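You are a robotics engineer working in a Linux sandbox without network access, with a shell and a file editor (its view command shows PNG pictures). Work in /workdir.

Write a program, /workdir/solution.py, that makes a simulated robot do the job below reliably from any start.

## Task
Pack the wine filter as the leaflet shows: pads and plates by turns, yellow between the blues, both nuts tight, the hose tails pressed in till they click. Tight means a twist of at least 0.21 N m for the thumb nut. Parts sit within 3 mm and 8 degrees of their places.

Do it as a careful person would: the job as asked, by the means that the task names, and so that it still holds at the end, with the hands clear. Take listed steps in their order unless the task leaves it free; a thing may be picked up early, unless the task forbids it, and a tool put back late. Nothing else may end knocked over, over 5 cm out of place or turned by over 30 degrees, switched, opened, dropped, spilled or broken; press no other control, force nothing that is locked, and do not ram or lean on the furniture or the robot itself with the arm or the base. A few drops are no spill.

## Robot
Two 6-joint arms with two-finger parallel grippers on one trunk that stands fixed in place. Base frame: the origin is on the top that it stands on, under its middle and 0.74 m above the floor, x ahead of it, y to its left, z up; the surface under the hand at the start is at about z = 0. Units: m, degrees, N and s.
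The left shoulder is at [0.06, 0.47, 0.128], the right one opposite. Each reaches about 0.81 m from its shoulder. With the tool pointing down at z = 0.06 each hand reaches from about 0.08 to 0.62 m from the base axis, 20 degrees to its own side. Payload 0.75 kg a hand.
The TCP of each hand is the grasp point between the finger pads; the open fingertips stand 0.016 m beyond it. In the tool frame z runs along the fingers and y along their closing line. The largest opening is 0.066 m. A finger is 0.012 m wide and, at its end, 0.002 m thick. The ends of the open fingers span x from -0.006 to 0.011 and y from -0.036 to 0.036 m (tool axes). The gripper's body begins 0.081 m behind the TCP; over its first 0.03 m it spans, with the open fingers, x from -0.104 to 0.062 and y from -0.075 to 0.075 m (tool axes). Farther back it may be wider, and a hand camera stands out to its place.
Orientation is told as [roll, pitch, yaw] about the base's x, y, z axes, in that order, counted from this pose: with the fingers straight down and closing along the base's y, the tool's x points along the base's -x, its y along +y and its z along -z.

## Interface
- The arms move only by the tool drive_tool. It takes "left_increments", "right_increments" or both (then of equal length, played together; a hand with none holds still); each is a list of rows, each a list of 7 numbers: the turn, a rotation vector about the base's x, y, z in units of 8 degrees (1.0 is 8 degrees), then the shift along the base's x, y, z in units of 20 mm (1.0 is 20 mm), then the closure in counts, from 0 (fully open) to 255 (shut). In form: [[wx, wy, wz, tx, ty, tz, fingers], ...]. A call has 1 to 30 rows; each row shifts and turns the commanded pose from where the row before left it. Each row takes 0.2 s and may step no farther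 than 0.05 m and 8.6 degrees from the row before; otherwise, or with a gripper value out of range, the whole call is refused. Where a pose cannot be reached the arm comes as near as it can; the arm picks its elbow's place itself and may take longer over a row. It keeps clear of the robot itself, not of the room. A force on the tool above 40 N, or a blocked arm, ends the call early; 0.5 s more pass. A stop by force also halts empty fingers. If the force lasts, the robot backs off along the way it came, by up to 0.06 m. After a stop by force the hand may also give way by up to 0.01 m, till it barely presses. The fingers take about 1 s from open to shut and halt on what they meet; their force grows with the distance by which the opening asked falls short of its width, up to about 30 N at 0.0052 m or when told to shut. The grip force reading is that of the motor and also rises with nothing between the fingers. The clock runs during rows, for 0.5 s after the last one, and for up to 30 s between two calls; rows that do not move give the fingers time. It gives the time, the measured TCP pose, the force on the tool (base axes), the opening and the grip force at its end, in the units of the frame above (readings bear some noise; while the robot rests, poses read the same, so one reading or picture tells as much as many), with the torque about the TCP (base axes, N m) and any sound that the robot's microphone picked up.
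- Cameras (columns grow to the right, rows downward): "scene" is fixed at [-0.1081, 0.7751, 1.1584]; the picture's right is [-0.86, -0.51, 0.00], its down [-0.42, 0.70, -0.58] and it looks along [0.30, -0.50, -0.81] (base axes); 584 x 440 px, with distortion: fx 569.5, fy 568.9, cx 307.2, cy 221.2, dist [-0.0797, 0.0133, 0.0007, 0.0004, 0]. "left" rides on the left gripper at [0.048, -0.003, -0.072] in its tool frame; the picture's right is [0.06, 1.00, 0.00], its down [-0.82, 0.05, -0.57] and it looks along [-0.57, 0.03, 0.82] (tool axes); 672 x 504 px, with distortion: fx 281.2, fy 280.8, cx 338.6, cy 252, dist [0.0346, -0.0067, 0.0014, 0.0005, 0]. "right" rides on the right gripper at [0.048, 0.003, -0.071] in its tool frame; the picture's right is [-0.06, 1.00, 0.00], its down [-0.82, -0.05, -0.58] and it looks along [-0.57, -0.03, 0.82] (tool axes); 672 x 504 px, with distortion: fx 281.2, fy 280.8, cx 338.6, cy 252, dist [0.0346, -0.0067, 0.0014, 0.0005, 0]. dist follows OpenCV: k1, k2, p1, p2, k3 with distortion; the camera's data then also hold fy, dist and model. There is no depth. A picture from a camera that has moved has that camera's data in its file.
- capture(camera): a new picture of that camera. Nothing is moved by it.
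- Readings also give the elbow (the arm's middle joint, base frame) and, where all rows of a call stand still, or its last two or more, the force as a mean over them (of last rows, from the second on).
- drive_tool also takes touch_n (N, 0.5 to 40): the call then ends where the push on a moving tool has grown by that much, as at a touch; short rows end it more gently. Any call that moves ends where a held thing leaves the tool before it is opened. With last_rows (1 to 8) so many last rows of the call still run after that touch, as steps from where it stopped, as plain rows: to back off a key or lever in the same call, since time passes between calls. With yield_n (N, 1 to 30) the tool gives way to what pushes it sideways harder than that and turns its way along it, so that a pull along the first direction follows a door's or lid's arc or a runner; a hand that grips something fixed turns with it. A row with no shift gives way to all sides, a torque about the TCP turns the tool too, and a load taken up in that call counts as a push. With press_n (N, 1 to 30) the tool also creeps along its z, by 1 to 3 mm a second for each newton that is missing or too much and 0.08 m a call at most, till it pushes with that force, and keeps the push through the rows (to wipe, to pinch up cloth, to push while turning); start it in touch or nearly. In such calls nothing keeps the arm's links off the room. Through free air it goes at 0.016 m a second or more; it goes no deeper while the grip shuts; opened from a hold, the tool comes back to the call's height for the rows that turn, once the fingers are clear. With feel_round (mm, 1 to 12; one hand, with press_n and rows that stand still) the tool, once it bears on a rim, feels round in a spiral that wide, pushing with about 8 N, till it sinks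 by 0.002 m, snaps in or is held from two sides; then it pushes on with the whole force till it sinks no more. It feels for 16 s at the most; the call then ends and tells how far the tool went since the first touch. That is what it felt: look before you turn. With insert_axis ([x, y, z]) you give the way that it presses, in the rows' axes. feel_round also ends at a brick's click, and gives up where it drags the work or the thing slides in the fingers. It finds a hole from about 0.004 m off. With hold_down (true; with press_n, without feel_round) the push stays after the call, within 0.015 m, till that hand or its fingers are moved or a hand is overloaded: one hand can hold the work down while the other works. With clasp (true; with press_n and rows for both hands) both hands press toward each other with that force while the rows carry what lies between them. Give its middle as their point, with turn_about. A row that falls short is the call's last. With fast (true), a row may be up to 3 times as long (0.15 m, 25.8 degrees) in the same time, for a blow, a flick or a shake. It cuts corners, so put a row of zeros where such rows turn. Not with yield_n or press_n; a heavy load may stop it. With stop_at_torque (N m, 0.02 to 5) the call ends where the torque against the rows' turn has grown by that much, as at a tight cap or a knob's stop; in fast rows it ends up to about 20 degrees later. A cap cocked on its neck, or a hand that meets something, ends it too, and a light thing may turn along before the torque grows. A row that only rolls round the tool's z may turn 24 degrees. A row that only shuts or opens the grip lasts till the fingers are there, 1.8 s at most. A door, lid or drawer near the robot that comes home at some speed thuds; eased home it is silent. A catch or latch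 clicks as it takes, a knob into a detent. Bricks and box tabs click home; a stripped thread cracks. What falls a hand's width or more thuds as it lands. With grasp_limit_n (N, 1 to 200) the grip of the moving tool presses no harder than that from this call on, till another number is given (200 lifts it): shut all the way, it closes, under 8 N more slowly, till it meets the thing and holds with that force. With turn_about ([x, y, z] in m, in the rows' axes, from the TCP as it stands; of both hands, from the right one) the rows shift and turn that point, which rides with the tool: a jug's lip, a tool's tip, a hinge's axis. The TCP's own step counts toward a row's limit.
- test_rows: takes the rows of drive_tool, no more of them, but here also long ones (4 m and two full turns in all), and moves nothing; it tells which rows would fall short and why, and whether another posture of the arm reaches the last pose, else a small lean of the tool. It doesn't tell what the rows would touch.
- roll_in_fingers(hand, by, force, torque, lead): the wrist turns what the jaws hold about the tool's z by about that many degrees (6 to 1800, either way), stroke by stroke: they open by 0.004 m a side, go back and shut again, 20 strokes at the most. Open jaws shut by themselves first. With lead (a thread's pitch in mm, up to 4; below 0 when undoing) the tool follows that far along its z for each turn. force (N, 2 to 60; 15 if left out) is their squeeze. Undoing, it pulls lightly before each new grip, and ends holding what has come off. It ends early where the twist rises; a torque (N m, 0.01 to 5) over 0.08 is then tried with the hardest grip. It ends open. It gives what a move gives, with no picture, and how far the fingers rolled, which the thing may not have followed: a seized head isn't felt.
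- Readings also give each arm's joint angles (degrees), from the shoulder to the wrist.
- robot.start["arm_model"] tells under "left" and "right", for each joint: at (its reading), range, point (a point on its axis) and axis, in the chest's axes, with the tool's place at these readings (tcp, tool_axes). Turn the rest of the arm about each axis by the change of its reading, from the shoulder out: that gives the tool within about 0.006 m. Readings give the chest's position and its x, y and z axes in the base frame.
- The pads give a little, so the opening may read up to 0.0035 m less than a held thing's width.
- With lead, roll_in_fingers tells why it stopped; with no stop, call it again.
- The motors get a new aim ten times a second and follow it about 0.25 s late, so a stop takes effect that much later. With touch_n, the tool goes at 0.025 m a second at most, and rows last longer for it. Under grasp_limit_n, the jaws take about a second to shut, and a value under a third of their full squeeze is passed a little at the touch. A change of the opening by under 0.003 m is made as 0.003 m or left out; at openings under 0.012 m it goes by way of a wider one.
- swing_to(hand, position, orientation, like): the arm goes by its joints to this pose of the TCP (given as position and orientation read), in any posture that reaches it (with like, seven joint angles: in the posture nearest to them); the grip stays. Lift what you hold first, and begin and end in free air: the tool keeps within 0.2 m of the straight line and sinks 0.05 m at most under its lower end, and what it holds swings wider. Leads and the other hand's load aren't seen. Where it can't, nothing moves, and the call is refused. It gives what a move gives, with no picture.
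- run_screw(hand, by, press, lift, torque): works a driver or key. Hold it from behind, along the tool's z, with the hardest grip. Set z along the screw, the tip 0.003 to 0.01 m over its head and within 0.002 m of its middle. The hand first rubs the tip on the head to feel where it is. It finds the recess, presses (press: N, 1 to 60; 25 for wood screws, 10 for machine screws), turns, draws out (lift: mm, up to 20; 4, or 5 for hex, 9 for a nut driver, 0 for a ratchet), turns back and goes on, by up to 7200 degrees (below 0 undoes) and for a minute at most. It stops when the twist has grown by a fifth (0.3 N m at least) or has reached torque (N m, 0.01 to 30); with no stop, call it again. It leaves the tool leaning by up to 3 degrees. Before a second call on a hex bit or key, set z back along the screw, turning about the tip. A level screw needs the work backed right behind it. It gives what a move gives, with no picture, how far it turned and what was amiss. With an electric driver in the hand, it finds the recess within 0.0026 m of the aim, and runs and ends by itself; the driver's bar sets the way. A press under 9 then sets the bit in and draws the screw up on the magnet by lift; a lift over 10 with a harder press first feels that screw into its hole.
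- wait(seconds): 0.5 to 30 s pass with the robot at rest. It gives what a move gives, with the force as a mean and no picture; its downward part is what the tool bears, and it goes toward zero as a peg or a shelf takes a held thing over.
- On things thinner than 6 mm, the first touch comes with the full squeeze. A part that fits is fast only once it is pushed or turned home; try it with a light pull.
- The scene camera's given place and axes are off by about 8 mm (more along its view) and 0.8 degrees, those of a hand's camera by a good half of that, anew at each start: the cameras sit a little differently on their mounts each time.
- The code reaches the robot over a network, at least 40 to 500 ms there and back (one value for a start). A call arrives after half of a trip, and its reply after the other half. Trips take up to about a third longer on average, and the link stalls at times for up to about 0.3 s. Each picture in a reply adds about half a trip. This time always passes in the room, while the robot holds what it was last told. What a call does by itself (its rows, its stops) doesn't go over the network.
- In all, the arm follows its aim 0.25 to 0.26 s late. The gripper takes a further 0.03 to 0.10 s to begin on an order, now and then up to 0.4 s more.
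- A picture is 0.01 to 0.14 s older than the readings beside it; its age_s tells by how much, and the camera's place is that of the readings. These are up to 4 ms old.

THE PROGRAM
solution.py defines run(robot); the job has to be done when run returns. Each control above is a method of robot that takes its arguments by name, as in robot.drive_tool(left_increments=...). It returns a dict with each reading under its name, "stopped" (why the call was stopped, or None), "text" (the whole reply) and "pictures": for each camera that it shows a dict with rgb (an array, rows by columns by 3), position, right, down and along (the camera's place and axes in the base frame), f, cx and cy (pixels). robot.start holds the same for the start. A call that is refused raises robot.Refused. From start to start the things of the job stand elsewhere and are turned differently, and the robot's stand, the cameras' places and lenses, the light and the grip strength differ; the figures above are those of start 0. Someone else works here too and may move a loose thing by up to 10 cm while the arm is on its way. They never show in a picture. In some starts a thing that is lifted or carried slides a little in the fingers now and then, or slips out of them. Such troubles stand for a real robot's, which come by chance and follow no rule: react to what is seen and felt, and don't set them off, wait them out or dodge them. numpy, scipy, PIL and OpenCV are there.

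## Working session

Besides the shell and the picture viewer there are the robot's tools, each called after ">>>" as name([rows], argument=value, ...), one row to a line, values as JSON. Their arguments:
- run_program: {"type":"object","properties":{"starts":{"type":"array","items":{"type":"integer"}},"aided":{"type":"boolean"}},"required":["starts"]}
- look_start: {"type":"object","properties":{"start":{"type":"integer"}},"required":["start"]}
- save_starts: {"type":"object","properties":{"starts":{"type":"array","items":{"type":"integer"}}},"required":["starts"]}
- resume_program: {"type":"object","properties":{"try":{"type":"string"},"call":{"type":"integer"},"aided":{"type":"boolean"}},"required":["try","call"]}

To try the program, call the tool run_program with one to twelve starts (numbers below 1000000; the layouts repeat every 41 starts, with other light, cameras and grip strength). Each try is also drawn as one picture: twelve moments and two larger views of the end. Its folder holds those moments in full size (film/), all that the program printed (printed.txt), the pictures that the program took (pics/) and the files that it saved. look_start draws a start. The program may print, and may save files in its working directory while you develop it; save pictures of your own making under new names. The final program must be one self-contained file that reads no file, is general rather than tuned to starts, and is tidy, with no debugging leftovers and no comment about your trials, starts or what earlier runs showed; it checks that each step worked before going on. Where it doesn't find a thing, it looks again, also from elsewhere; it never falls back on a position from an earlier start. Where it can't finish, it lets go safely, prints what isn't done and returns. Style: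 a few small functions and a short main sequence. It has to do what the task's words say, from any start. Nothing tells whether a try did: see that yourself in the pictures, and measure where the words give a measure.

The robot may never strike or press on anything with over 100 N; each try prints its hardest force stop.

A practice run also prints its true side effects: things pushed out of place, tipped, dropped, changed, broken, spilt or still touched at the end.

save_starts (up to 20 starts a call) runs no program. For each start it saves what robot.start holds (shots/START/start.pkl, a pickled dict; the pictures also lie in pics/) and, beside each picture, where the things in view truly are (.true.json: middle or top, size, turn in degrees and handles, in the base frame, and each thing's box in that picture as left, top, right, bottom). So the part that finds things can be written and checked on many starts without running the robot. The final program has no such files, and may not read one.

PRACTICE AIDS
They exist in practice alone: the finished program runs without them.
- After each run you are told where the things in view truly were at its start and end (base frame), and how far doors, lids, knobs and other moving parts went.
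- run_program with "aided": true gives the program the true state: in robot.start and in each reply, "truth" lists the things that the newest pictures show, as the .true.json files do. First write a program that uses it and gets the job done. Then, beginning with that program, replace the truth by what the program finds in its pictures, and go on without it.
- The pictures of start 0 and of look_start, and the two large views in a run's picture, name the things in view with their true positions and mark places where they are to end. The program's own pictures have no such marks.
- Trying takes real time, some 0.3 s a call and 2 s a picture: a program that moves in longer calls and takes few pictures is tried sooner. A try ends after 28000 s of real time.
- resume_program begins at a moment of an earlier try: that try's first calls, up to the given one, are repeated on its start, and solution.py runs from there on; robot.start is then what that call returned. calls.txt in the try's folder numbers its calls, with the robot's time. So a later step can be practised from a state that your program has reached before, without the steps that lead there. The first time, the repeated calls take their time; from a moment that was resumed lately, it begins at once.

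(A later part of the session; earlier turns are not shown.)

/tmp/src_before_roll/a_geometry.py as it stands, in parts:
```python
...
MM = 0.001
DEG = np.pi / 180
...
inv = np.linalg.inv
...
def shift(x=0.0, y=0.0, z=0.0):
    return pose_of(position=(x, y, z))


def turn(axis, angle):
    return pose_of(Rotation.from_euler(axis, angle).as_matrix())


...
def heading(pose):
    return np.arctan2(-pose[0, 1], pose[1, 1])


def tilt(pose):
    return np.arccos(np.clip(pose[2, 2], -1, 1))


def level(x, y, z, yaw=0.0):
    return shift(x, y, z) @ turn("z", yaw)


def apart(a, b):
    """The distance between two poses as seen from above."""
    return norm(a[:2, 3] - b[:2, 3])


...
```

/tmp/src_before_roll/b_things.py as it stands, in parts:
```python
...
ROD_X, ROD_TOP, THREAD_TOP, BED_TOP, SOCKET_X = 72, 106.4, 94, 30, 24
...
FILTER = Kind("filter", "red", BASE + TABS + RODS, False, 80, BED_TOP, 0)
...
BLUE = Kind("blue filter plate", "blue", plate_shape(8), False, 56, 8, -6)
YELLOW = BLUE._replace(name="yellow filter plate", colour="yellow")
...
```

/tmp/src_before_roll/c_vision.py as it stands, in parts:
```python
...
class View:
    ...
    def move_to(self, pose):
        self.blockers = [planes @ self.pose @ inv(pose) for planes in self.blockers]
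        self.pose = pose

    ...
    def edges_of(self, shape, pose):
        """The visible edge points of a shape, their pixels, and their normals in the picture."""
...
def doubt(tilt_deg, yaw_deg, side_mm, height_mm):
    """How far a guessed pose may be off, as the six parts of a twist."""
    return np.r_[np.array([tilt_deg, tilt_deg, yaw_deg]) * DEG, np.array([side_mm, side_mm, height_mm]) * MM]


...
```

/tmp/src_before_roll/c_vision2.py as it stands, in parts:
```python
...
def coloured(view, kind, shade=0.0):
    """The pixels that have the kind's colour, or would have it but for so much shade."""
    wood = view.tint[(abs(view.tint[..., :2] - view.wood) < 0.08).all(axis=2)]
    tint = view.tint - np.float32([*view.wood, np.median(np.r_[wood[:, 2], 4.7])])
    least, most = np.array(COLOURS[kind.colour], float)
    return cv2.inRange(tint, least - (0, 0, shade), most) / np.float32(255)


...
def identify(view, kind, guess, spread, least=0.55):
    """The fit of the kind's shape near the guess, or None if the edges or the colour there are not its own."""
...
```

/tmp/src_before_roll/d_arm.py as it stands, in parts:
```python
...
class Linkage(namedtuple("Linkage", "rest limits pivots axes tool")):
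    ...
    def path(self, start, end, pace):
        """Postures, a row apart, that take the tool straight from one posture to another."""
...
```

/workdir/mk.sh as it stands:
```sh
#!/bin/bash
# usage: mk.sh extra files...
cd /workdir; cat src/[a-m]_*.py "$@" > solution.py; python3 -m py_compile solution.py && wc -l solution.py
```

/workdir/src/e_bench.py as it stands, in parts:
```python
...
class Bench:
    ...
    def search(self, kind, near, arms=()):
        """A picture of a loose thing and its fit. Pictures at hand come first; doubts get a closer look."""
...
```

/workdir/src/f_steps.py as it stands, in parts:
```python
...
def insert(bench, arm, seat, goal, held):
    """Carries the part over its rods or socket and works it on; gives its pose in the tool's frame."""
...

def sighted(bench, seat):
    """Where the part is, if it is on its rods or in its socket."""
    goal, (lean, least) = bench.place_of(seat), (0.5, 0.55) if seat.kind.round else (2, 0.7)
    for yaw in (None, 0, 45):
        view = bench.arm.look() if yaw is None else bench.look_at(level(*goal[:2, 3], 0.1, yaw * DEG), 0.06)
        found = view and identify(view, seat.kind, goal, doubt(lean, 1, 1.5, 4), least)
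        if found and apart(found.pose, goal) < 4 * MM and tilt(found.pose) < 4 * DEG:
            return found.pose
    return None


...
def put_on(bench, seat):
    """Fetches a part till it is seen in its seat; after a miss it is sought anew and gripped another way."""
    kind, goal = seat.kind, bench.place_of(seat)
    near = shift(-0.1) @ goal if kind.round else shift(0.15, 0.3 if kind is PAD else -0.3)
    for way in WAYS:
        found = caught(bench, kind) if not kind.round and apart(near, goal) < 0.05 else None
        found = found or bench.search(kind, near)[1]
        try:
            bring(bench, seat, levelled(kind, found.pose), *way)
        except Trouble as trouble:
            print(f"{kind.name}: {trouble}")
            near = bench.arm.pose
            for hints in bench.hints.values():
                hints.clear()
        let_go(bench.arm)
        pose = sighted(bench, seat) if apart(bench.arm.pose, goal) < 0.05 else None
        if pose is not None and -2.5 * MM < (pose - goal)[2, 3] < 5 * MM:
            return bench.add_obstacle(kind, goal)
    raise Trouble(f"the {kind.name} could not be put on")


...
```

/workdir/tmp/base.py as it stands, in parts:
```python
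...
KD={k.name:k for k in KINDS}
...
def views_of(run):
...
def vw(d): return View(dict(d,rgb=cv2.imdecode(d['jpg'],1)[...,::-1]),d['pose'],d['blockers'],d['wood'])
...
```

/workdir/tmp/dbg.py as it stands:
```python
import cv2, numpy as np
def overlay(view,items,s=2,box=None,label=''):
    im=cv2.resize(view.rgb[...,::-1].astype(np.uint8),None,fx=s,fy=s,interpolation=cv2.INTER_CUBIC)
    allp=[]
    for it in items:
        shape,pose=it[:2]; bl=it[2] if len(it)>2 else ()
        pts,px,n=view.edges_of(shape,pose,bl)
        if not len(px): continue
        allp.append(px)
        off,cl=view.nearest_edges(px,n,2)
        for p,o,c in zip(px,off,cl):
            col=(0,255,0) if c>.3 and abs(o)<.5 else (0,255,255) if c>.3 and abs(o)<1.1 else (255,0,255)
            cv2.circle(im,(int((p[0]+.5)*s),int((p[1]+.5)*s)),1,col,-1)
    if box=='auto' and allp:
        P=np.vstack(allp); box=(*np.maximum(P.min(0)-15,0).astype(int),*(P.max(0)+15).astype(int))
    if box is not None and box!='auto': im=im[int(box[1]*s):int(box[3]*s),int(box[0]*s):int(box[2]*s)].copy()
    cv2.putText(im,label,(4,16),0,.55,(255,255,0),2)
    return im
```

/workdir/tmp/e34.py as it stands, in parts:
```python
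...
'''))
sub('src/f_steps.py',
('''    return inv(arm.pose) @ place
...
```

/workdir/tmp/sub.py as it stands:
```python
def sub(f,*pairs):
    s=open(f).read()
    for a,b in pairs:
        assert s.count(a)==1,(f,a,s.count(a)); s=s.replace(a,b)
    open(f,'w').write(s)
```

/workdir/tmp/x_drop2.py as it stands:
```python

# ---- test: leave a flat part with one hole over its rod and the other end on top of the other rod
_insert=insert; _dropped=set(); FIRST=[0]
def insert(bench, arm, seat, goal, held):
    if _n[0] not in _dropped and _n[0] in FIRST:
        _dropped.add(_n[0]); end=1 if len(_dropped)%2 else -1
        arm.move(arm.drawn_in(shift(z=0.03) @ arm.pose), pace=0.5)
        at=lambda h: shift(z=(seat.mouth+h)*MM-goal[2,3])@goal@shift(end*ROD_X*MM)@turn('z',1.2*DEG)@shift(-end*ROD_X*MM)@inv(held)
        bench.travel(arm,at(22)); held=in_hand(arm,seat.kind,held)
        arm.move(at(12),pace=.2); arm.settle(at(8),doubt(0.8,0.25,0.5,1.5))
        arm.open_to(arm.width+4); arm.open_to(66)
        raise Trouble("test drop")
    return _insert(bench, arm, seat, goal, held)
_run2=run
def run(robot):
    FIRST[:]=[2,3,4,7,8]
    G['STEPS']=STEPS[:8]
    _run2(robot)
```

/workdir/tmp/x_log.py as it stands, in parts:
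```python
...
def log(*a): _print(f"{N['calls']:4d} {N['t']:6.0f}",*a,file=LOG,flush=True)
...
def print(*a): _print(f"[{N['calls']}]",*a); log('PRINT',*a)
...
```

```bash
cd /workdir; for s in 2 9; do awk '/STEP 1/{f=1} f' runs/040_start$s/log.txt | grep -v "in_hand\|caught" | cut -c1-150 | head -34; echo; done
```

```text
  66    125 STEP 1 put_on blue filter plate 0 real 95
  69    133   v23 search plate (124.3 -263.6 16.1 h90 t0.5) d [0.1 0.5 0.3 | 0.3 -0.6 5.1] s0.96 n241
  69    133   plan right lean 0 x 2 (124.4 -263.6 16.1 h-90 t0.0) (253.6 40.1 97.4 h-97 t0.0)
  72    140   v24 pick plate (123.8 -263.8 16.4 h-90 t0.3) d [0.3 0.1 0.1 | -0.5 -0.2 0.3] s0.98 n133
  74    142   v25 pick plate (123.5 -263.4 16.4 h-90 t0.1) d [-0.0 0.1 0.1 | -0.4 0.4 -0.0] s0.96 n130
  77    146   shut 54.9 [2.3 4.2 1.2]
  77    146   picked [0.1 -0.0 -0.2 | 1.0 0.0 -1.2]
  83    157 PRINT blue filter plate: test drop
  86    159   v27 sighted plate (252.7 40.4 33.4 h83 t0.4) d [-0.2 -0.3 0.2 | -0.9 0.3 -0.6] s0.49 n68
  89    169   v28 sighted plate (255.0 43.7 25.1 h83 t6.1) d [1.9 -5.8 0.4 | 1.3 3.6 -8.9] s0.56 n140
  91    172   v29 sighted plate (260.3 39.7 44.0 h84 t3.1) d [2.1 -2.3 1.4 | 6.6 -0.4 10.0] s0.60 n141
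  93    176   plan left lean 0 x 62 (251.7 39.3 90.8 h-97 t14.4) (253.6 40.1 97.4 h-97 t0.0)
  96    183   v31 pick plate (251.8 39.3 90.5 h-97 t14.9) d [0.1 -0.7 -0.2 | 0.1 -0.0 -0.3] s0.90 n104
  98    185   v32 pick plate (251.7 39.6 90.4 h-97 t14.6) d [-0.5 -0.1 -0.1 | -0.1 0.3 -0.2] s0.87 n90
 103    191   shut 54.9 [ 2.5 -7.7  2.9]
 103    191   picked [-0.2 0.1 -0.1 | -0.2 0.0 -1.7]
 110    203   wiggled [0.4 -0.0 0.0 | -0.0 0.7 -1.5] [ 1.4 -4.2  2.7]
 118    217   v36 search plate (252.6 39.3 35.7 h83 t1.9) d [1.6 -1.0 0.8 | -6.4 2.3 24.7] s0.87 n217
 118    217   v36 search plate (210.4 -264.1 14.7 h90 t0.5) d [-0.2 -0.4 0.3 | -0.6 -1.1 3.7] s0.97 n154
 118    217   plan right lean 0 x -12 (210.4 -264.0 14.7 h-90 t0.0) (253.6 40.1 97.4 h83 t0.0)
 122    229   v37 pick plate (210.8 -262.6 16.3 h-90 t0.1) d [-0.1 0.1 0.1 | 0.4 1.4 1.6] s0.97 n150
 124    230   v38 pick plate (210.5 -262.6 16.4 h-90 t0.1) d [-0.1 -0.0 0.0 | -0.3 -0.0 0.1] s0.93 n148
 130    237   shut 54.9 [-2.3 -3.1  0.5]
 130    237   picked [0.1 0.1 0.2 | -0.9 0.0 0.6]
 141    261   wiggled [-0.3 0.2 0.2 | -1.1 -0.2 -1.4] [0.1 0.1 0.5]
 146    267   v41 sighted plate (254.2 39.5 42.1 h83 t0.4) d [-0.3 -0.2 -0.0 | 0.6 -0.6 8.1] s0.86 n146
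 151    280   v43 search plate (258.1 40.4 31.6 h83 t8.6) d [-1.0 -8.5 0.2 | -0.9 12.4 20.6] s0.81 n204
 153    282   v44 search plate (260.7 31.8 24.1 h83 t11.2) d [-1.3 -11.2 0.2 | -1.3 0.8 13.1] s0.79 n197
 158    294   v46 search plate (259.4 40.5 30.3 h83 t8.5) d [-0.9 -8.4 0.3 | -5.6 -17.5 19.3] s0.80 n214
 163    304   v48 search plate (262.5 24.9 0.9 h83 t6.3) d [-0.3 -6.3 0.4 | 0.5 -9.1 -10.1] s0.70 n157
 179    340   v54 search plate (264.4 48.7 5.3 h83 t2.9) d [0.5 -2.8 0.3 | 5.4 5.7 -5.7] s0.71 n179
 181    342   v55 search plate (257.0 48.8 13.8 h83 t5.1) d [0.2 -5.1 0.6 | -5.0 2.8 2.8] s0.67 n163
 186    354   v57 search plate (254.0 37.6 44.8 h82 t2.2) d [-1.1 -1.9 -0.0 | -8.0 -8.4 33.8] s0.87 n232
 188    357   v58 search plate (255.8 38.5 43.0 h83 t0.8) d [0.4 0.7 0.2 | 2.8 -10.5 32.0] s0.87 n160

  52    111 STEP 1 put_on blue filter plate 0 real 83
  55    119   v20 search plate (184.3 -309.9 15.9 h105 t2.0) d [-0.9 -1.8 0.2 | 0.3 1.1 4.9] s0.86 n217
  55    119   plan right lean 8 x 4 (184.1 -309.9 15.9 h105 t0.0) (343.4 27.7 97.4 h-93 t0.0)
  58    128   v21 pick plate (184.5 -309.6 16.8 h106 t0.3) d [0.0 -0.3 0.4 | 0.3 0.3 0.9] s0.94 n148
  60    129   v22 pick plate (184.3 -309.2 16.5 h106 t0.1) d [0.0 -0.0 0.0 | -0.2 0.5 -0.3] s0.92 n125
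  64    135   shut 55.0 [-1.5 -2.1  7.1]
  64    135   picked [-0.1 0.0 -0.1 | -0.9 0.0 0.1]
  72    154 PRINT blue filter plate: test drop
  75    156   v24 sighted plate (342.0 27.3 38.1 h86 t0.5) d [0.3 -0.4 -0.7 | -1.4 -0.5 4.1] s0.45 n78
  78    167   v25 sighted plate (349.6 32.4 31.3 h86 t7.0) d [3.1 -6.3 -0.2 | 6.2 4.7 -2.7] s0.57 n140
  80    170   v26 sighted plate (351.3 26.1 39.2 h87 t2.1) d [-0.1 -2.1 0.5 | 7.9 -1.6 5.2] s0.57 n130
  82    174   plan right lean 0 x 62 (341.5 26.9 90.8 h-94 t13.3) (343.4 27.7 97.4 h-93 t0.0)
  86    186   v28 pick plate (342.2 27.0 89.6 h-94 t15.9) d [-0.4 -4.7 -1.0 | 0.7 0.0 -1.1] s0.86 n90
  88    188   v29 pick plate (342.4 27.0 90.5 h-95 t16.3) d [0.6 0.1 -0.1 | 0.2 0.0 0.9] s0.83 n80
  93    195   shut 55.0 [ 0.7 -1.   1.9]
  93    195   picked [0.1 -0.2 -0.1 | -0.3 0.0 0.2]
  99    207   wiggled [-0.1 0.5 -0.3 | -0.7 -0.6 -0.4] [ 0.  -0.5  0.8]
 108    227   v33 search plate (345.1 27.7 32.9 h87 t6.7) d [-1.3 -6.6 4.1 | -3.9 5.7 21.9] s0.80 n202
 110    230   v34 search plate (347.1 29.3 15.9 h87 t1.4) d [0.6 1.2 4.3 | -4.9 7.3 4.9] s0.76 n205
 113    238   v35 search plate (345.8 27.6 29.8 h87 t8.2) d [-1.7 -8.0 4.0 | -3.2 -9.4 18.8] s0.75 n201
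 113    238   v35 search plate (267.8 -287.4 16.0 h106 t0.2) d [-0.2 -0.1 0.7 | -0.2 2.6 5.0] s0.95 n199
 113    238   plan right lean 0 x -28 (267.8 -287.4 16.0 h-74 t0.0) (343.4 27.7 97.4 h87 t0.0)
 116    245   v36 pick plate (268.0 -286.8 16.8 h-74 t0.3) d [-0.0 -0.3 -0.0 | 0.3 0.6 0.7] s0.96 n169
 118    247   v37 pick plate (268.3 -287.1 16.6 h-74 t0.1) d [0.0 -0.1 0.1 | 0.2 -0.3 -0.2] s0.92 n160
 122    253   shut 55.0 [0.1 0.  3.9]
 122    253   picked [0.0 0.1 -0.0 | 0.5 0.0 -0.5]
 129    273   wiggled [0.3 -0.1 -0.1 | 0.4 -0.0 0.4] [ 8.  13.1 -0.5]
 134    280   v40 sighted plate (343.1 29.9 41.8 h86 t0.9) d [-0.8 0.3 -0.2 | -0.3 2.2 7.8] s0.87 n151
 139    294   v42 search plate (349.6 34.0 9.7 h87 t7.8) d [0.1 -7.8 4.3 | 0.6 18.0 -1.3] s0.75 n188
 141    297   v43 search plate (351.2 28.6 12.1 h87 t10.2) d [-0.5 -10.2 4.3 | -0.8 27.6 1.1] s0.75 n200
 144    305   v44 search plate (346.9 32.7 11.2 h86 t3.8) d [-2.9 2.5 3.4 | -5.1 -1.3 0.2] s0.72 n192
 147    314   v45 search plate (354.6 28.4 24.8 h86 t5.6) d [-1.3 -5.5 3.6 | -6.4 -11.6 13.8] s0.69 n128
 150    323   v46 search plate (353.2 28.9 25.9 h85 t5.5) d [-2.4 -4.9 2.6 | -4.8 12.9 14.9] s0.73 n119
 160    344   v50 search plate (348.4 37.7 16.2 h87 t1.6) d [1.3 1.0 4.1 | -6.6 3.7 5.2] s0.75 n137
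```

```bash
cd /workdir; python3 - <<'E'
import sys; sys.path.insert(0,'tmp')
from sub import sub
sub('src/f_steps.py',
('''def sighted(bench, seat):
    """Where the part is, if it is on its rods or in its socket."""
''','''def seated(bench, seat):
    """Whether the part is seen in its seat, from where the hand is or from two other sides."""
'''),
('''        if found and apart(found.pose, goal) < 4 * MM and tilt(found.pose) < 4 * DEG:
            return found.pose
    return None
''','''        in_line = found and apart(found.pose, goal) < 4 * MM and tilt(found.pose) < 4 * DEG
        if in_line and -2.5 * MM < (found.pose - goal)[2, 3] < 5 * MM:
            return True
    return False
'''),
('apart(near, goal) < 0.05','apart(near, goal) < 0.1'),
('''        pose = sighted(bench, seat) if apart(bench.arm.pose, goal) < 0.05 else None
        if pose is not None and -2.5 * MM < (pose - goal)[2, 3] < 5 * MM:
''','''        if apart(bench.arm.pose, goal) < 0.1 and seated(bench, seat):
'''))
E
./mk.sh tmp/x_log.py tmp/x_drop2.py
```

```text
1225 solution.py
```

>>> run_program(starts=[2,6,8,9], aided=true)

```text
start 2: the program ran to its end; ended at 846 s after 503 calls; force stops 0; side effects: none; picture: runs/041_start2/film.png
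truly, at the start (base frame, m): filter pad middle [0.193, 0.326, 0.018], turned -91.0 degrees; blue filter plate middle [0.135, -0.261, 0.02], turned -89.0 degrees; filter pad middle [0.28, 0.324, 0.018], turned -91.0 degrees; yellow filter plate middle [0.309, -0.257, 0.02], turned -89.0 degrees; filter pad middle [0.367, 0.322, 0.018], turned -91.0 degrees; blue filter plate middle [0.222, -0.259, 0.02], turned -89.0 degrees; filter pad middle [0.454, 0.32, 0.018], turned -91.0 degrees; pressure plate middle [0.396, -0.255, 0.028], turned -89.0 degrees; thick washer middle [0.133, 0.099, 0.018], turned -93.0 degrees; thick washer middle [0.125, -0.053, 0.018], turned -93.0 degrees; thumb nut middle [0.136, 0.157, 0.016], turned -93.0 degrees; hose tail middle [0.13, 0.047, 0.033], turned -93.0 degrees; thumb nut middle [0.122, -0.111, 0.016], turned -93.0 degrees; hose tail middle [0.128, -0.001, 0.033], turned -93.0 degrees; pad rest middle [0.323, 0.323, 0.008], turned -91.0 degrees; leaflet middle [0.583, 0.016, 0.133], turned -97.0 degrees
truly, at the end (base frame, m): filter pad middle [0.26, 0.044, 0.032], turned -96.0 degrees; blue filter plate middle [0.177, 0.05, 0.014], turned -88.0 degrees; filter pad middle [0.31, 0.015, 0.044], turned -145.0 degrees; yellow filter plate middle [0.26, 0.044, 0.053], turned -96.0 degrees; filter pad middle [0.259, 0.045, 0.047], turned -96.0 degrees; blue filter plate middle [0.26, 0.044, 0.038], turned 84.0 degrees; filter pad middle [0.259, 0.044, 0.059], turned -96.0 degrees; pressure plate middle [0.396, -0.255, 0.028], turned -89.0 degrees; thick washer middle [0.133, 0.099, 0.018], turned -93.0 degrees; thick washer middle [0.125, -0.053, 0.018], turned -93.0 degrees; thumb nut middle [0.136, 0.157, 0.016], turned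 -93.0 degrees; hose tail middle [0.126, 0.043, 0.035], turned -76.0 degrees; thumb nut middle [0.122, -0.111, 0.016], turned -93.0 degrees; hose tail middle [0.128, -0.001, 0.033], turned -93.0 degrees; pad rest middle [0.323, 0.323, 0.008], turned -91.0 degrees; plate rest middle [0.266, -0.258, 0.008], turned -89.0 degrees
[85] blue filter plate: test drop
[109] blue filter plate: no hand can get at it
[170] filter pad: test drop
[190] filter pad: stopped in row 4 (left hand): the held thing left the tool; the commanded pose is now the measured one
[259] yellow filter plate: test drop
[333] blue filter plate: no hand can get at it
[350] blue filter plate: no hand can get at it
[373] blue filter plate: no hand can get at it
[390] blue filter plate: no hand can get at it
[407] blue filter plate: no hand can get at it
[424] blue filter plate: no hand can get at it
[441] blue filter plate: no hand can get at it
[458] blue filter plate: no hand can get at it
[475] blue filter plate: no hand can get at it
[492] blue filter plate: no hand can get at it
[499] Stopped: the blue filter plate could not be put on. Not done: put_on blue filter plate; put_on filter pad; put_on pressure plate

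start 6: the program ran to its end; ended at 775 s after 442 calls; force stops 0; side effects: none; picture: runs/041_start6/film.png
truly, at the start (base frame, m): filter pad middle [0.229, 0.258, 0.018], turned -90.0 degrees; blue filter plate middle [0.205, -0.326, 0.02], turned -81.0 degrees; filter pad middle [0.316, 0.257, 0.018], turned -90.0 degrees; yellow filter plate middle [0.376, -0.298, 0.02], turned -81.0 degrees; filter pad middle [0.403, 0.257, 0.018], turned -90.0 degrees; blue filter plate middle [0.29, -0.312, 0.02], turned -81.0 degrees; filter pad middle [0.49, 0.256, 0.018], turned -90.0 degrees; pressure plate middle [0.462, -0.284, 0.028], turned -81.0 degrees; thick washer middle [0.234, 0.056, 0.018], turned -82.0 degrees; thick washer middle [0.256, -0.094, 0.018], turned -82.0 degrees; thumb nut middle [0.226, 0.114, 0.016], turned -82.0 degrees; hose tail middle [0.242, 0.005, 0.033], turned -82.0 degrees; thumb nut middle [0.265, -0.152, 0.016], turned -82.0 degrees; hose tail middle [0.249, -0.043, 0.033], turned -82.0 degrees; pad rest middle [0.36, 0.257, 0.008], turned -90.0 degrees; fittings block middle [0.245, -0.019, 0.01], turned -82.0 degrees
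truly, at the end (base frame, m): filter pad middle [0.357, 0.005, 0.032], turned -92.0 degrees; blue filter plate middle [0.357, 0.006, 0.038], turned -92.0 degrees; filter pad middle [0.357, 0.006, 0.044], turned -92.0 degrees; yellow filter plate middle [0.357, 0.006, 0.05], turned -92.0 degrees; blue filter plate middle [0.356, 0.006, 0.062], turned -92.0 degrees; filter pad middle [0.356, 0.006, 0.068], turned -92.0 degrees; pressure plate middle [0.356, 0.006, 0.082], turned -91.0 degrees; hose tail middle [0.242, 0.005, 0.033], turned -82.0 degrees; thumb nut middle [0.265, -0.152, 0.016], turned -82.0 degrees; hose tail middle [0.249, -0.043, 0.033], turned -82.0 degrees; plate rest middle [0.333, -0.305, 0.008], turned -81.0 degrees; pad rest middle [0.36, 0.257, 0.008], turned -90.0 degrees; fittings block middle [0.245, -0.019, 0.01], turned -82.0 degrees
[92] blue filter plate: test drop
[149] filter pad: test drop
[212] yellow filter plate: test drop
[335] filter pad: test drop
[402] pressure plate: test drop
[440] The filter is packed.

start 8: the program ran to its end; ended at 896 s after 443 calls; force stops 0; side effects: none; picture: runs/041_start8/film.png
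truly, at the start (base frame, m): filter pad middle [0.26, 0.365, 0.018], turned -74.0 degrees; blue filter plate middle [0.149, -0.21, 0.02], turned -68.0 degrees; filter pad middle [0.344, 0.388, 0.018], turned -74.0 degrees; yellow filter plate middle [0.311, -0.146, 0.02], turned -68.0 degrees; filter pad middle [0.428, 0.412, 0.018], turned -74.0 degrees; blue filter plate middle [0.23, -0.178, 0.02], turned -68.0 degrees; filter pad middle [0.511, 0.436, 0.018], turned -74.0 degrees; pressure plate middle [0.392, -0.115, 0.028], turned -68.0 degrees; thick washer middle [0.158, 0.16, 0.018], turned -102.0 degrees; thick washer middle [0.126, 0.011, 0.018], turned -102.0 degrees; thumb nut middle [0.17, 0.217, 0.016], turned -102.0 degrees; hose tail middle [0.147, 0.109, 0.033], turned -102.0 degrees; thumb nut middle [0.113, -0.045, 0.016], turned -102.0 degrees; hose tail middle [0.137, 0.062, 0.033], turned -102.0 degrees; pad rest middle [0.386, 0.4, 0.008], turned -74.0 degrees; plate rest middle [0.271, -0.162, 0.008], turned -68.0 degrees
truly, at the end (base frame, m): filter pad middle [0.288, 0.114, 0.032], turned -79.0 degrees; blue filter plate middle [0.289, 0.113, 0.038], turned -79.0 degrees; filter pad middle [0.315, 0.113, 0.044], turned -101.0 degrees; yellow filter plate middle [0.289, 0.113, 0.05], turned -79.0 degrees; filter pad middle [0.289, 0.113, 0.056], turned -79.0 degrees; blue filter plate middle [0.289, 0.112, 0.062], turned -79.0 degrees; filter pad middle [0.289, 0.113, 0.068], turned -79.0 degrees; pressure plate middle [0.286, 0.111, 0.106], turned -77.0 degrees; thick washer middle [0.158, 0.16, 0.018], turned -102.0 degrees; thick washer middle [0.126, 0.011, 0.018], turned -102.0 degrees; thumb nut middle [0.17, 0.217, 0.016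], turned -102.0 degrees; hose tail middle [0.147, 0.109, 0.033], turned -102.0 degrees; thumb nut middle [0.113, -0.045, 0.016], turned -102.0 degrees; hose tail middle [0.137, 0.062, 0.033], turned -102.0 degrees; pad rest middle [0.386, 0.4, 0.008], turned -74.0 degrees; plate rest middle [0.271, -0.162, 0.008], turned -68.0 degrees
[75] blue filter plate: test drop
[129] filter pad: test drop
[152] filter pad: stopped in row 1 (left hand): the held thing left the tool; the commanded pose is now the measured one
[180] yellow filter plate: test drop
[288] filter pad: test drop
[338] pressure plate: test drop
[439] Stopped: no pressure plate is to be seen. Not done: put_on pressure plate

start 9: the program ran to its end; ended at 941 s after 465 calls; force stops 0; side effects: none; picture: runs/041_start9/film.png
truly, at the start (base frame, m): filter pad middle [0.24, 0.344, 0.018], turned -105.0 degrees; blue filter plate middle [0.186, -0.311, 0.02], turned -73.0 degrees; filter pad middle [0.324, 0.322, 0.018], turned -105.0 degrees; yellow filter plate middle [0.352, -0.261, 0.02], turned -73.0 degrees; filter pad middle [0.408, 0.3, 0.018], turned -105.0 degrees; blue filter plate middle [0.269, -0.286, 0.02], turned -73.0 degrees; filter pad middle [0.492, 0.278, 0.018], turned -105.0 degrees; pressure plate middle [0.436, -0.236, 0.028], turned -73.0 degrees; thick washer middle [0.237, 0.114, 0.018], turned -96.0 degrees; thick washer middle [0.22, -0.037, 0.018], turned -96.0 degrees; thumb nut middle [0.244, 0.172, 0.016], turned -96.0 degrees; hose tail middle [0.231, 0.062, 0.033], turned -96.0 degrees; thumb nut middle [0.203, -0.104, 0.016], turned -50.0 degrees; hose tail middle [0.226, 0.015, 0.033], turned -96.0 degrees; fittings block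 middle [0.229, 0.039, 0.01], turned -96.0 degrees; pad rest middle [0.366, 0.311, 0.008], turned -105.0 degrees
truly, at the end (base frame, m): filter pad middle [0.338, 0.03, 0.032], turned -92.0 degrees; blue filter plate middle [0.338, 0.029, 0.038], turned 88.0 degrees; filter pad middle [0.338, 0.03, 0.044], turned -92.0 degrees; yellow filter plate middle [0.339, 0.03, 0.05], turned -93.0 degrees; filter pad middle [0.338, 0.03, 0.056], turned -92.0 degrees; blue filter plate middle [0.339, 0.031, 0.062], turned -93.0 degrees; filter pad middle [0.338, 0.03, 0.068], turned -92.0 degrees; pressure plate middle [0.336, 0.028, 0.106], turned -91.0 degrees; thick washer middle [0.237, 0.114, 0.018], turned -96.0 degrees; thick washer middle [0.22, -0.037, 0.018], turned -96.0 degrees; thumb nut middle [0.244, 0.172, 0.016], turned -96.0 degrees; hose tail middle [0.231, 0.062, 0.033], turned -96.0 degrees; thumb nut middle [0.203, -0.104, 0.016], turned -50.0 degrees; hose tail middle [0.226, 0.015, 0.033], turned -96.0 degrees; plate rest middle [0.311, -0.273, 0.008], turned -73.0 degrees; pad rest middle [0.366, 0.311, 0.008], turned -105.0 degrees
[83] blue filter plate: test drop
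[139] filter pad: test drop
[189] yellow filter plate: test drop
[302] filter pad: test drop
[354] pressure plate: test drop
[461] Stopped: no pressure plate is to be seen. Not done: put_on pressure plate
```

```bash
cd /workdir; for s in 8 2; do awk '/STEP 2/{f=1} /STEP 3/{f=0} f' runs/041_start$s/log.txt | awk '/test drop/{f=1} f' | grep -v "in_hand\|caught.*s0.[0-6]" | cut -c1-150 | head -24; echo; done;  for s in 8 9; do awk '/STEP 7/{f=1} f' runs/041_start$s/log.txt | grep caught | cut -c1-150; done; grep -h -A12 "test drop" runs/041_start{6,9,8}/log.txt | grep -c zzz; grep -h "plan.* x -\?[56][0-9] \|test drop" runs/041_start{6,9,8}/log.txt | cut -c1-90
```

```text
 129    256 PRINT filter pad: test drop
 132    258   v39 seated pad (305.0 117.0 45.3 h101 t0.2) d [0.2 -0.2 -1.6 | 4.5 0.2 3.3] s0.53 n74
 134    264   v40 seated pad (301.6 119.4 49.3 h102 t4.6) d [3.6 -2.9 -0.4 | 1.1 2.6 7.3] s0.61 n148
 136    268   v41 seated pad (302.0 115.2 45.6 h102 t2.9) d [-0.9 -2.8 -0.1 | 1.5 -1.5 3.6] s0.62 n143
 138    272   v42 caught pad (299.8 113.9 82.1 h100 t21.3) d [6.7 -9.0 -1.6 | -1.1 -0.8 -6.8] s0.88 n183
 138    272   plan left lean 0 x 62 (299.8 113.9 82.1 h-80 t21.3) (300.5 116.8 97.4 h-78 t0.0)
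 141    278   v43 pick pad (299.6 114.0 82.1 h-81 t23.3) d [0.3 -4.4 -1.5 | -0.2 0.1 0.0] s0.93 n142
 143    280   v44 pick pad (299.8 113.6 81.4 h-81 t23.2) d [0.1 0.3 0.0 | 0.2 -0.4 -0.7] s0.84 n85
 150    289   shut 55.4 [ 3.3 -8.1  1.7]
 150    289   picked [0.0 -0.0 0.0 | 0.0 0.0 -0.3]
 152    292   REPLY stopped in row 1 (left hand): the held thing left the tool; the commanded pose is now the measured one heard None
 152    292 PRINT filter pad: stopped in row 1 (left hand): the held thing left the tool; the commanded pose is now the measured one
 155    295   v45 seated pad (300.1 117.0 42.7 h102 t1.1) d [1.0 0.5 -0.1 | -0.4 0.3 0.7] s0.72 n103

 170    306 PRINT filter pad: test drop
 173    308   v51 seated pad (254.7 39.3 48.3 h83 t1.4) d [-1.4 0.1 0.1 | 1.2 -0.8 6.3] s0.45 n66
 175    313   v52 seated pad (255.0 40.8 45.5 h83 t4.6) d [0.4 -4.6 0.7 | 1.4 0.8 3.5] s0.56 n139
 177    316   v53 seated pad (250.6 39.8 44.0 h86 t0.1) d [-0.1 -0.0 3.1 | -3.0 -0.3 2.0] s0.56 n127
 179    320   v54 caught pad (247.6 34.8 86.9 h83 t14.9) d [-0.2 -4.1 0.5 | -5.7 -3.1 -1.9] s0.74 n185
 179    320   plan left lean 0 x 62 (247.6 34.8 86.9 h-97 t14.9) (253.6 40.0 97.4 h-97 t0.0)
 182    327   v55 pick pad (249.8 37.8 80.4 h-100 t25.0) d [2.2 -13.5 -2.3 | 2.3 3.0 -6.5] s0.93 n153
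 184    329   v56 pick pad (249.9 37.6 80.2 h-100 t25.4) d [0.1 -0.4 -0.2 | 0.1 -0.2 -0.1] s0.83 n86
 189    335   shut 55.2 [-1.6 11.   0. ]
 189    335   picked [0.2 -0.1 0.0 | -0.3 0.0 -1.9]
 190    338   REPLY stopped in row 4 (left hand): the held thing left the tool; the commanded pose is now the measured one heard None
 190    338 PRINT filter pad: stopped in row 4 (left hand): the held thing left the tool; the commanded pose is now the measured one
 193    341   v57 seated pad (253.0 39.2 47.4 h82 t0.5) d [-0.3 -0.3 -0.2 | -0.5 -0.9 5.4] s0.73 n107
 195    346   v58 seated pad (253.5 38.6 38.4 h83 t1.8) d [0.4 -1.8 -0.0 | -0.1 -1.4 -3.6] s0.67 n169
 197    349   v59 seated pad (253.6 38.1 39.8 h83 t0.3) d [0.0 0.3 0.0 | -0.0 -2.0 -2.2] s0.78 n169
 206    368   v63 search pad (289.1 11.7 17.3 h39 t4.8) d [4.0 2.8 1.6 | -11.9 -13.3 6.3] s0.74 n136
 211    380   v65 search pad (368.6 318.5 13.3 h87 t0.8) d [0.1 -0.8 4.9 | 1.6 -3.5 2.3] s0.76 n141
 213    385   v66 search pad (366.7 315.8 16.5 h87 t0.2) d [-0.0 0.7 0.1 | -1.9 -2.7 3.2] s0.92 n231
 213    385   plan left lean 0 x -12 (366.7 315.8 16.5 h87 t0.0) (253.6 40.0 97.4 h83 t0.0)
 216    392   v67 pick pad (366.6 315.7 16.7 h87 t0.2) d [0.2 0.1 -0.0 | -0.1 -0.1 0.1] s0.99 n172
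 218    394   v68 pick pad (366.7 315.7 16.7 h87 t0.2) d [0.2 -0.1 0.0 | 0.1 -0.0 0.0] s0.95 n159
 222    400   shut 55.2 [-0.1  0.7  2.6]
 222    400   picked [-0.2 0.1 -0.2 | 0.7 0.0 -0.4]
 228    414   wiggled [0.1 0.1 0.1 | 0.4 0.3 -2.4] [ 0.4 -0.2  2.3]

 348    661   v96 caught plate (303.7 115.5 80.4 h95 t10.1) d [-3.9 -0.1 1.1 | -6.9 -0.5 -8.4] s0.38 n158
 348    661   v96 caught plate (299.5 116.8 94.3 h102 t11.8) d [-3.4 -8.8 -0.6 | -1.5 2.1 5.5] s0.66 n235
 348    661   v96 caught plate (294.5 115.4 94.1 h110 t11.1) d [-4.0 1.5 -0.2 | 3.0 3.5 5.3] s0.40 n164
 348    661   v96 caught plate (295.3 115.7 98.7 h94 t2.5) d [2.4 -0.7 -0.3 | -5.1 -1.0 -7.7] s0.37 n151
 348    661   v96 caught plate (298.9 116.3 95.9 h102 t8.8) d [7.7 -4.1 0.2 | -1.5 -0.5 -10.5] s0.60 n246
 348    661   v96 caught plate (297.7 115.0 99.8 h110 t5.6) d [5.2 2.3 -0.2 | -2.7 -1.8 -6.6] s0.40 n163
 348    661   v96 caught plate (297.8 108.2 94.2 h96 t18.1) d [-4.0 -1.1 1.6 | 7.4 -9.2 5.4] s0.45 n183
 348    661   v96 caught plate (300.7 112.9 90.8 h103 t9.5) d [7.0 -3.8 0.6 | 0.7 -5.9 2.0] s0.52 n213
 348    661   v96 caught plate (304.1 113.7 89.4 h110 t9.9) d [6.0 -2.0 -0.0 | -5.3 -7.9 0.6] s0.37 n144
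 364    677   v94 caught plate (347.4 27.3 80.8 h79 t10.1) d [-4.4 -1.1 0.7 | -5.4 2.8 -8.0] s0.30 n123
 364    677   v94 caught plate (342.2 25.7 91.3 h88 t12.1) d [-3.4 -5.2 0.8 | -0.9 0.0 2.4] s0.50 n208
 364    677   v94 caught plate (341.3 27.7 93.5 h90 t12.3) d [-1.7 -0.7 -4.3 | 7.9 2.1 4.6] s0.42 n176
 364    677   v94 caught plate (337.3 24.2 96.6 h79 t5.0) d [-4.6 -2.2 0.6 | -6.0 -3.6 -9.8] s0.32 n131
 364    677   v94 caught plate (337.9 25.4 102.4 h87 t7.0) d [5.7 -4.2 0.3 | -5.4 -2.4 -4.0] s0.55 n227
 364    677   v94 caught plate (335.1 27.2 100.4 h93 t3.5) d [3.5 -0.6 -1.6 | -8.3 -0.6 -6.0] s0.30 n126
 364    677   v94 caught plate (342.5 22.9 90.8 h80 t12.3) d [1.5 -3.9 1.6 | 8.8 -8.3 1.9] s0.39 n163
 364    677   v94 caught plate (342.7 24.5 84.4 h87 t9.0) d [6.3 -5.5 1.2 | -0.7 -5.5 -4.4] s0.44 n187
 364    677   v94 caught plate (349.2 25.9 80.7 h96 t15.7) d [-1.7 -0.4 1.3 | -3.9 -4.2 -8.1] s0.24 n99
0
  92    167 PRINT blue filter plate: test drop
 102    186   plan right lean 0 x 62 (354.8 4.9 89.6 h-93 t15.6) (355.6 5.4 97.4 h-92 t0.0
 149    267 PRINT filter pad: test drop
 158    281   plan right lean 0 x 62 (353.2 1.9 83.4 h-94 t20.5) (355.6 5.4 97.4 h-92 t0.0
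 212    378 PRINT yellow filter plate: test drop
 222    397   plan right lean 0 x 62 (354.6 4.9 90.4 h-93 t16.0) (355.6 5.4 97.4 h-92 t0.0
 335    593 PRINT filter pad: test drop
 344    607   plan right lean 0 x 62 (355.1 4.2 87.5 h-92 t13.6) (355.6 5.4 97.4 h-92 t0.0
 402    705 PRINT pressure plate: test drop
 412    725   plan right lean 0 x 62 (353.8 5.4 94.5 h-91 t11.4) (355.6 5.4 97.4 h-92 t0.0
  83    165 PRINT blue filter plate: test drop
  93    185   plan right lean 0 x 62 (340.5 26.9 91.5 h-93 t13.1) (343.3 27.8 97.4 h-93 t0
 139    270 PRINT filter pad: test drop
 148    284   plan right lean 0 x 62 (340.9 24.7 82.8 h-94 t18.8) (343.3 27.8 97.4 h-93 t0
 189    360 PRINT yellow filter plate: test drop
 199    380   plan right lean 0 x 62 (341.3 27.4 90.7 h-93 t13.1) (343.3 27.8 97.4 h-93 t0
 302    567 PRINT filter pad: test drop
 311    582   plan right lean 0 x 62 (342.1 27.1 87.4 h-93 t13.7) (343.3 27.8 97.4 h-93 t0
 354    657 PRINT pressure plate: test drop
  75    154 PRINT blue filter plate: test drop
  85    174   plan left lean 0 x 62 (298.8 115.4 91.4 h-77 t13.5) (300.5 116.8 97.4 h-78 t
 129    256 PRINT filter pad: test drop
 138    272   plan left lean 0 x 62 (299.8 113.9 82.1 h-80 t21.3) (300.5 116.8 97.4 h-78 t
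 180    340 PRINT yellow filter plate: test drop
 190    360   plan left lean 0 x 62 (298.8 115.8 90.9 h-77 t13.6) (300.5 116.8 97.4 h-78 t
 288    551 PRINT filter pad: test drop
 297    567   plan left lean 0 x 62 (300.1 115.2 87.6 h-78 t13.5) (300.5 116.8 97.4 h-78 t
 338    642 PRINT pressure plate: test drop
```

```bash
cd /workdir; export OMP_NUM_THREADS=1; cat > tmp/sig.py <<'E'
import glob,re,collections,numpy as np
D=collections.defaultdict(list)
for f in sorted(glob.glob('runs/0[234]*/log.txt')):
    if not re.match(r'runs/0(25|28|3[0-7]|4[2-9])',f): continue
    L=open(f).read().split('\n')
    for i,l in enumerate(L):
        if 'STEP' in l: k=' '.join(l.split()[5:7])
        m=re.search(r'(?:sighted|seated) (\w+) .* t(\S+)\) d \[(\S+) (\S+) (\S+) \| (\S+) (\S+) (\S+)\] s(\S+) n(\d+)',l)
        if m and 'STEP' in L[i+1]: D[k].append([float(m[9]),float(m[2]),float(m[8]),float(m[10]),bool(re.search('sighted|seated',L[i-1]))])
for k,v in D.items():
    v=np.array(v); print(k,len(v),'support',np.percentile(v[:,0],[0,1,5,25,50]).round(2),'tilt',np.percentile(v[:,1],[50,100]).round(1),'dz',np.percentile(v[:,2],[0,1,50,99,100]).round(1),'second looks',v[:,4].sum())
E
python3 tmp/sig.py
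cat > tmp/hung.py <<'E'
exec(open('tmp/base.py').read())
def pf(p): return f'({p[0,3]/MM:.1f} {p[1,3]/MM:.1f} {p[2,3]/MM:.1f} h{heading(p)/DEG:.0f} t{tilt(p)/DEG:.1f} r{p[2,1]/DEG:.0f})'
for r in ('041_start2','041_start6','041_start8','041_start9','039_start2'):
    V,F,S=views_of(r); fl=S[-1][1]['filter']
    for m in F:
        if F[m][0]['who'] not in('caught','<listcomp>') or len(F[m])<6: continue
        v=vw(V[m]); o=[]; k=KD[F[m][0]['kind']]
        for end,yaw in itertools.product((-1,0,1),(-8,0,8)):
            sl=end*(24-1.2*k.thickness)*DEG
            g=fl@level(end*ROD_X*MM,0,(ROD_TOP-2*ROD_X*abs(sl))*MM,yaw*DEG)@turn('y',sl)@shift(-end*ROD_X*MM)
            f=identify(v,k,g,doubt(5,3,3,4),0.5)
            if f: o.append((f.support,f'{pf(inv(fl)@f.pose)} s{f.support:.2f} n{f.count:.0f}'))
        print(r,k.name[:6],m,*[x for _,x in sorted(o)[::-1][:2]],sep=' | ')
E
python3 tmp/hung.py
```

```text
filter pad 227 support [0.86 0.87 0.88 0.92 0.93] tilt [0.2 0.7] dz [-0.7 -0.3  0.5  1.5  1.5] second looks 0.0
blue filter 114 support [0.77 0.8  0.82 0.86 0.9 ] tilt [0.4 1.5] dz [-1.  -1.   0.3  1.9  3.3] second looks 0.0
yellow filter 57 support [0.82 0.83 0.86 0.88 0.92] tilt [0.2 0.5] dz [-0.2 -0.1  0.4  1.8  1.9] second looks 0.0
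pressure plate 56 support [0.74 0.75 0.76 0.79 0.81] tilt [0.4 0.9] dz [-0.7 -0.7 -0.1  0.7  0.8] second looks 0.0
thick washer 105 support [0.59 0.6  0.62 0.67 0.7 ] tilt [0.  0.1] dz [-0.9 -0.7  0.4  1.4  1.8] second looks 0.0
thumb nut 102 support [0.66 0.71 0.75 0.78 0.81] tilt [0.1 0.2] dz [-1.4 -1.3 -0.4  0.7  0.8] second looks 0.0
hose tail 98 support [0.66 0.72 0.75 0.79 0.83] tilt [0.1 0.3] dz [0.1 0.6 1.5 2.4 4.5] second looks 0.0
041_start2 | blue f | 30
041_start2 | blue f | 40
041_start2 | filter | 54 | (-2.8 3.0 80.8 h-2 t24.2 r-16) s0.88 n170 | (-3.1 3.2 81.4 h0 t20.8 r-9) s0.78 n197
041_start2 | filter | 60
041_start2 | blue f | 79
041_start2 | blue f | 99
041_start2 | blue f | 107
041_start2 | blue f | 117
041_start2 | blue f | 125
041_start2 | blue f | 133
041_start2 | blue f | 141
041_start2 | blue f | 149
041_start2 | blue f | 157
041_start2 | blue f | 165
041_start6 | blue f | 29 | (-0.6 0.8 89.5 h-1 t15.7 r-10) s0.84 n203 | (-3.8 3.7 103.6 h-2 t12.1 r-12) s0.64 n155
041_start6 | filter | 43 | (-3.1 1.8 82.0 h-3 t22.5 r-12) s0.92 n237 | (12.0 1.1 81.6 h-3 t18.8 r-11) s0.65 n163
041_start6 | blue f | 57
041_start6 | filter | 84 | (0.9 -1.7 81.3 h-2 t17.5 r-10) s0.79 n191 | (-2.9 1.9 97.4 h-2 t11.9 r-11) s0.64 n153
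041_start6 | pressu | 98 | (-0.1 1.8 94.6 h1 t11.3 r-7) s0.73 n304 | (-0.2 2.0 95.1 h1 t10.8 r-7) s0.66 n271
041_start8 | blue f | 28 | (-0.9 1.9 91.4 h1 t13.5 r-5) s0.79 n192 | (-3.9 5.4 99.8 h0 t10.5 r-4) s0.69 n166
041_start8 | filter | 42 | (-2.9 1.5 82.8 h-1 t20.2 r-7) s0.86 n227 | (9.8 1.5 82.5 h-0 t11.8 r-6) s0.67 n164
041_start8 | blue f | 54
041_start8 | filter | 82 | (-1.4 0.7 87.5 h0 t13.5 r-0) s0.85 n210 | (-3.1 1.6 100.3 h-1 t4.9 r-4) s0.64 n153
041_start8 | pressu | 96 | (0.3 1.2 94.1 h-0 t10.9 r-7) s0.66 n272 | (0.1 1.3 95.0 h-0 t10.6 r-7) s0.65 n267
041_start9 | blue f | 27 | (-1.2 2.8 91.4 h1 t13.3 r-5) s0.82 n198 | (-4.6 6.2 99.3 h0 t10.6 r-4) s0.67 n162
041_start9 | filter | 41 | (-2.9 2.1 81.9 h-1 t20.1 r-7) s0.88 n216 | (-6.4 3.5 97.6 h-0 t6.2 r-4) s0.62 n153
041_start9 | blue f | 54
041_start9 | filter | 81 | (-0.8 1.2 87.4 h0 t13.7 r-0) s0.88 n215 | (-1.2 1.8 96.4 h-1 t5.8 r-3) s0.62 n152
041_start9 | pressu | 94 | (0.5 1.5 94.3 h1 t10.9 r-6) s0.75 n308 | (-2.7 5.3 102.2 h0 t7.2 r-4) s0.55 n229
039_start2 | blue f | 51 | (2.7 -1.2 106.3 h0 t0.5 r0) s0.91 n221 | (5.7 -4.2 90.8 h0 t17.1 r-9) s0.68 n163
```

```bash
cd /workdir; export OMP_NUM_THREADS=1; cat > tmp/share.py <<'E'
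exec(open('tmp/base.py').read())
from multiprocessing import Pool
import collections
def one(run):
    V,F,S=views_of(run); out=[]
    for n,fs in F.items():
        for f in fs[-1:]:
            k=KD[f['kind']]
            if k.round or k is FILTER or f['who'] not in('sighted','seated','pick','search') or f['support']<.7: continue
            v=vw(V[n]); v.move_to(f['pose'])
            patch=np.zeros(v.rgb.shape[:2],np.uint8); cv2.fillConvexPoly(patch,cv2.convexHull(np.int32(v.edges_of(k.shape,f['fit'])[1])),1)
            sh,k=max((coloured(v,kk,.6)[patch>0].mean(),kk.name) for kk in ((BLUE,YELLOW) if k is BLUE else (k,)))
            out.append((run,n,k,f['who'],sh,f['support']))
    return out
runs=[d.split('/')[1] for d in sorted(glob.glob('runs/03[4567]*/views.pk')+glob.glob('runs/028*/views.pk'))]
with Pool(2) as p: R=sum(p.map(one,runs),[]); B=sum(p.map(one,['041_start8','041_start2']),[])
D=collections.defaultdict(list)
for r in R: D[r[3],r[2]].append(r[4])
for k in sorted(D): print(k,len(D[k]),np.percentile(D[k],[0,1,5,25,50]))
for r in B:
    if r[3]=='seated': print(r[:3],round(r[4],2),round(r[5],2))
E
python3 tmp/share.py
```

```text
('pick', 'blue filter plate') 132 [0.92 0.92 0.93 0.96 0.97]
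('pick', 'filter pad') 264 [0.97 0.98 0.98 0.99 0.99]
('pick', 'pressure plate') 72 [0.97 0.97 0.98 0.99 0.99]
('pick', 'yellow filter plate') 66 [0.82 0.83 0.88 0.94 0.97]
('search', 'blue filter plate') 49 [0.86 0.86 0.88 0.91 0.93]
('search', 'filter pad') 92 [0.83 0.9  0.93 0.97 0.98]
('search', 'pressure plate') 53 [0.7  0.7  0.73 0.85 0.89]
('search', 'yellow filter plate') 10 [0.88 0.89 0.92 0.99 0.99]
('sighted', 'blue filter plate') 66 [0.92 0.93 0.94 0.95 0.96]
('sighted', 'filter pad') 134 [0.15 0.33 0.98 0.99 0.99]
('sighted', 'pressure plate') 32 [0.99 0.99 0.99 0.99 0.99]
('sighted', 'yellow filter plate') 33 [0.85 0.86 0.9  0.95 0.96]
('041_start8', 20, 'filter pad') 0.99 0.94
('041_start8', 27, 'blue filter plate') 0.7 0.72
('041_start8', 33, 'blue filter plate') 0.96 0.88
('041_start8', 45, 'filter pad') 0.6 0.72
('041_start8', 59, 'yellow filter plate') 0.97 0.89
('041_start8', 67, 'filter pad') 1.0 0.95
('041_start8', 74, 'blue filter plate') 0.93 0.8
('041_start8', 87, 'filter pad') 0.99 0.89
('041_start2', 22, 'filter pad') 0.99 0.94
('041_start2', 27, 'yellow filter plate') 0.0 0.9
('041_start2', 28, 'yellow filter plate') 0.0 0.8
('041_start2', 29, 'yellow filter plate') 0.0 0.87
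('041_start2', 37, 'yellow filter plate') 0.0 0.87
('041_start2', 38, 'yellow filter plate') 0.0 0.84
('041_start2', 39, 'yellow filter plate') 0.0 0.88
('041_start2', 47, 'blue filter plate') 0.95 0.86
('041_start2', 57, 'filter pad') 0.34 0.73
('041_start2', 59, 'filter pad') 0.45 0.78
('041_start2', 71, 'filter pad') 0.99 0.87
('041_start2', 84, 'yellow filter plate') 0.95 0.86
('041_start2', 91, 'filter pad') 0.99 0.94
('041_start2', 96, 'yellow filter plate') 0.0 0.75
('041_start2', 97, 'yellow filter plate') 0.0 0.88
('041_start2', 98, 'yellow filter plate') 0.0 0.89
('041_start2', 104, 'yellow filter plate') 0.0 0.72
('041_start2', 105, 'yellow filter plate') 0.0 0.87
('041_start2', 106, 'yellow filter plate') 0.0 0.88
('041_start2', 114, 'yellow filter plate') 0.0 0.76
('041_start2', 115, 'yellow filter plate') 0.0 0.84
('041_start2', 116, 'yellow filter plate') 0.0 0.9
('041_start2', 122, 'yellow filter plate') 0.0 0.73
('041_start2', 123, 'yellow filter plate') 0.0 0.87
('041_start2', 124, 'yellow filter plate') 0.0 0.87
('041_start2', 130, 'yellow filter plate') 0.0 0.73
('041_start2', 131, 'yellow filter plate') 0.0 0.86
('041_start2', 132, 'yellow filter plate') 0.0 0.88
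('041_start2', 138, 'yellow filter plate') 0.0 0.75
('041_start2', 139, 'yellow filter plate') 0.0 0.87
('041_start2', 140, 'yellow filter plate') 0.0 0.89
('041_start2', 146, 'yellow filter plate') 0.0 0.73
('041_start2', 147, 'yellow filter plate') 0.0 0.87
('041_start2', 148, 'yellow filter plate') 0.0 0.89
('041_start2', 154, 'yellow filter plate') 0.0 0.73
('041_start2', 155, 'yellow filter plate') 0.0 0.88
('041_start2', 156, 'yellow filter plate') 0.0 0.89
('041_start2', 162, 'yellow filter plate') 0.01 0.74
('041_start2', 163, 'yellow filter plate') 0.0 0.88
('041_start2', 164, 'yellow filter plate') 0.0 0.86
('041_start2', 170, 'yellow filter plate') 0.0 0.71
('041_start2', 171, 'yellow filter plate') 0.0 0.88
('041_start2', 172, 'yellow filter plate') 0.0 0.88
```

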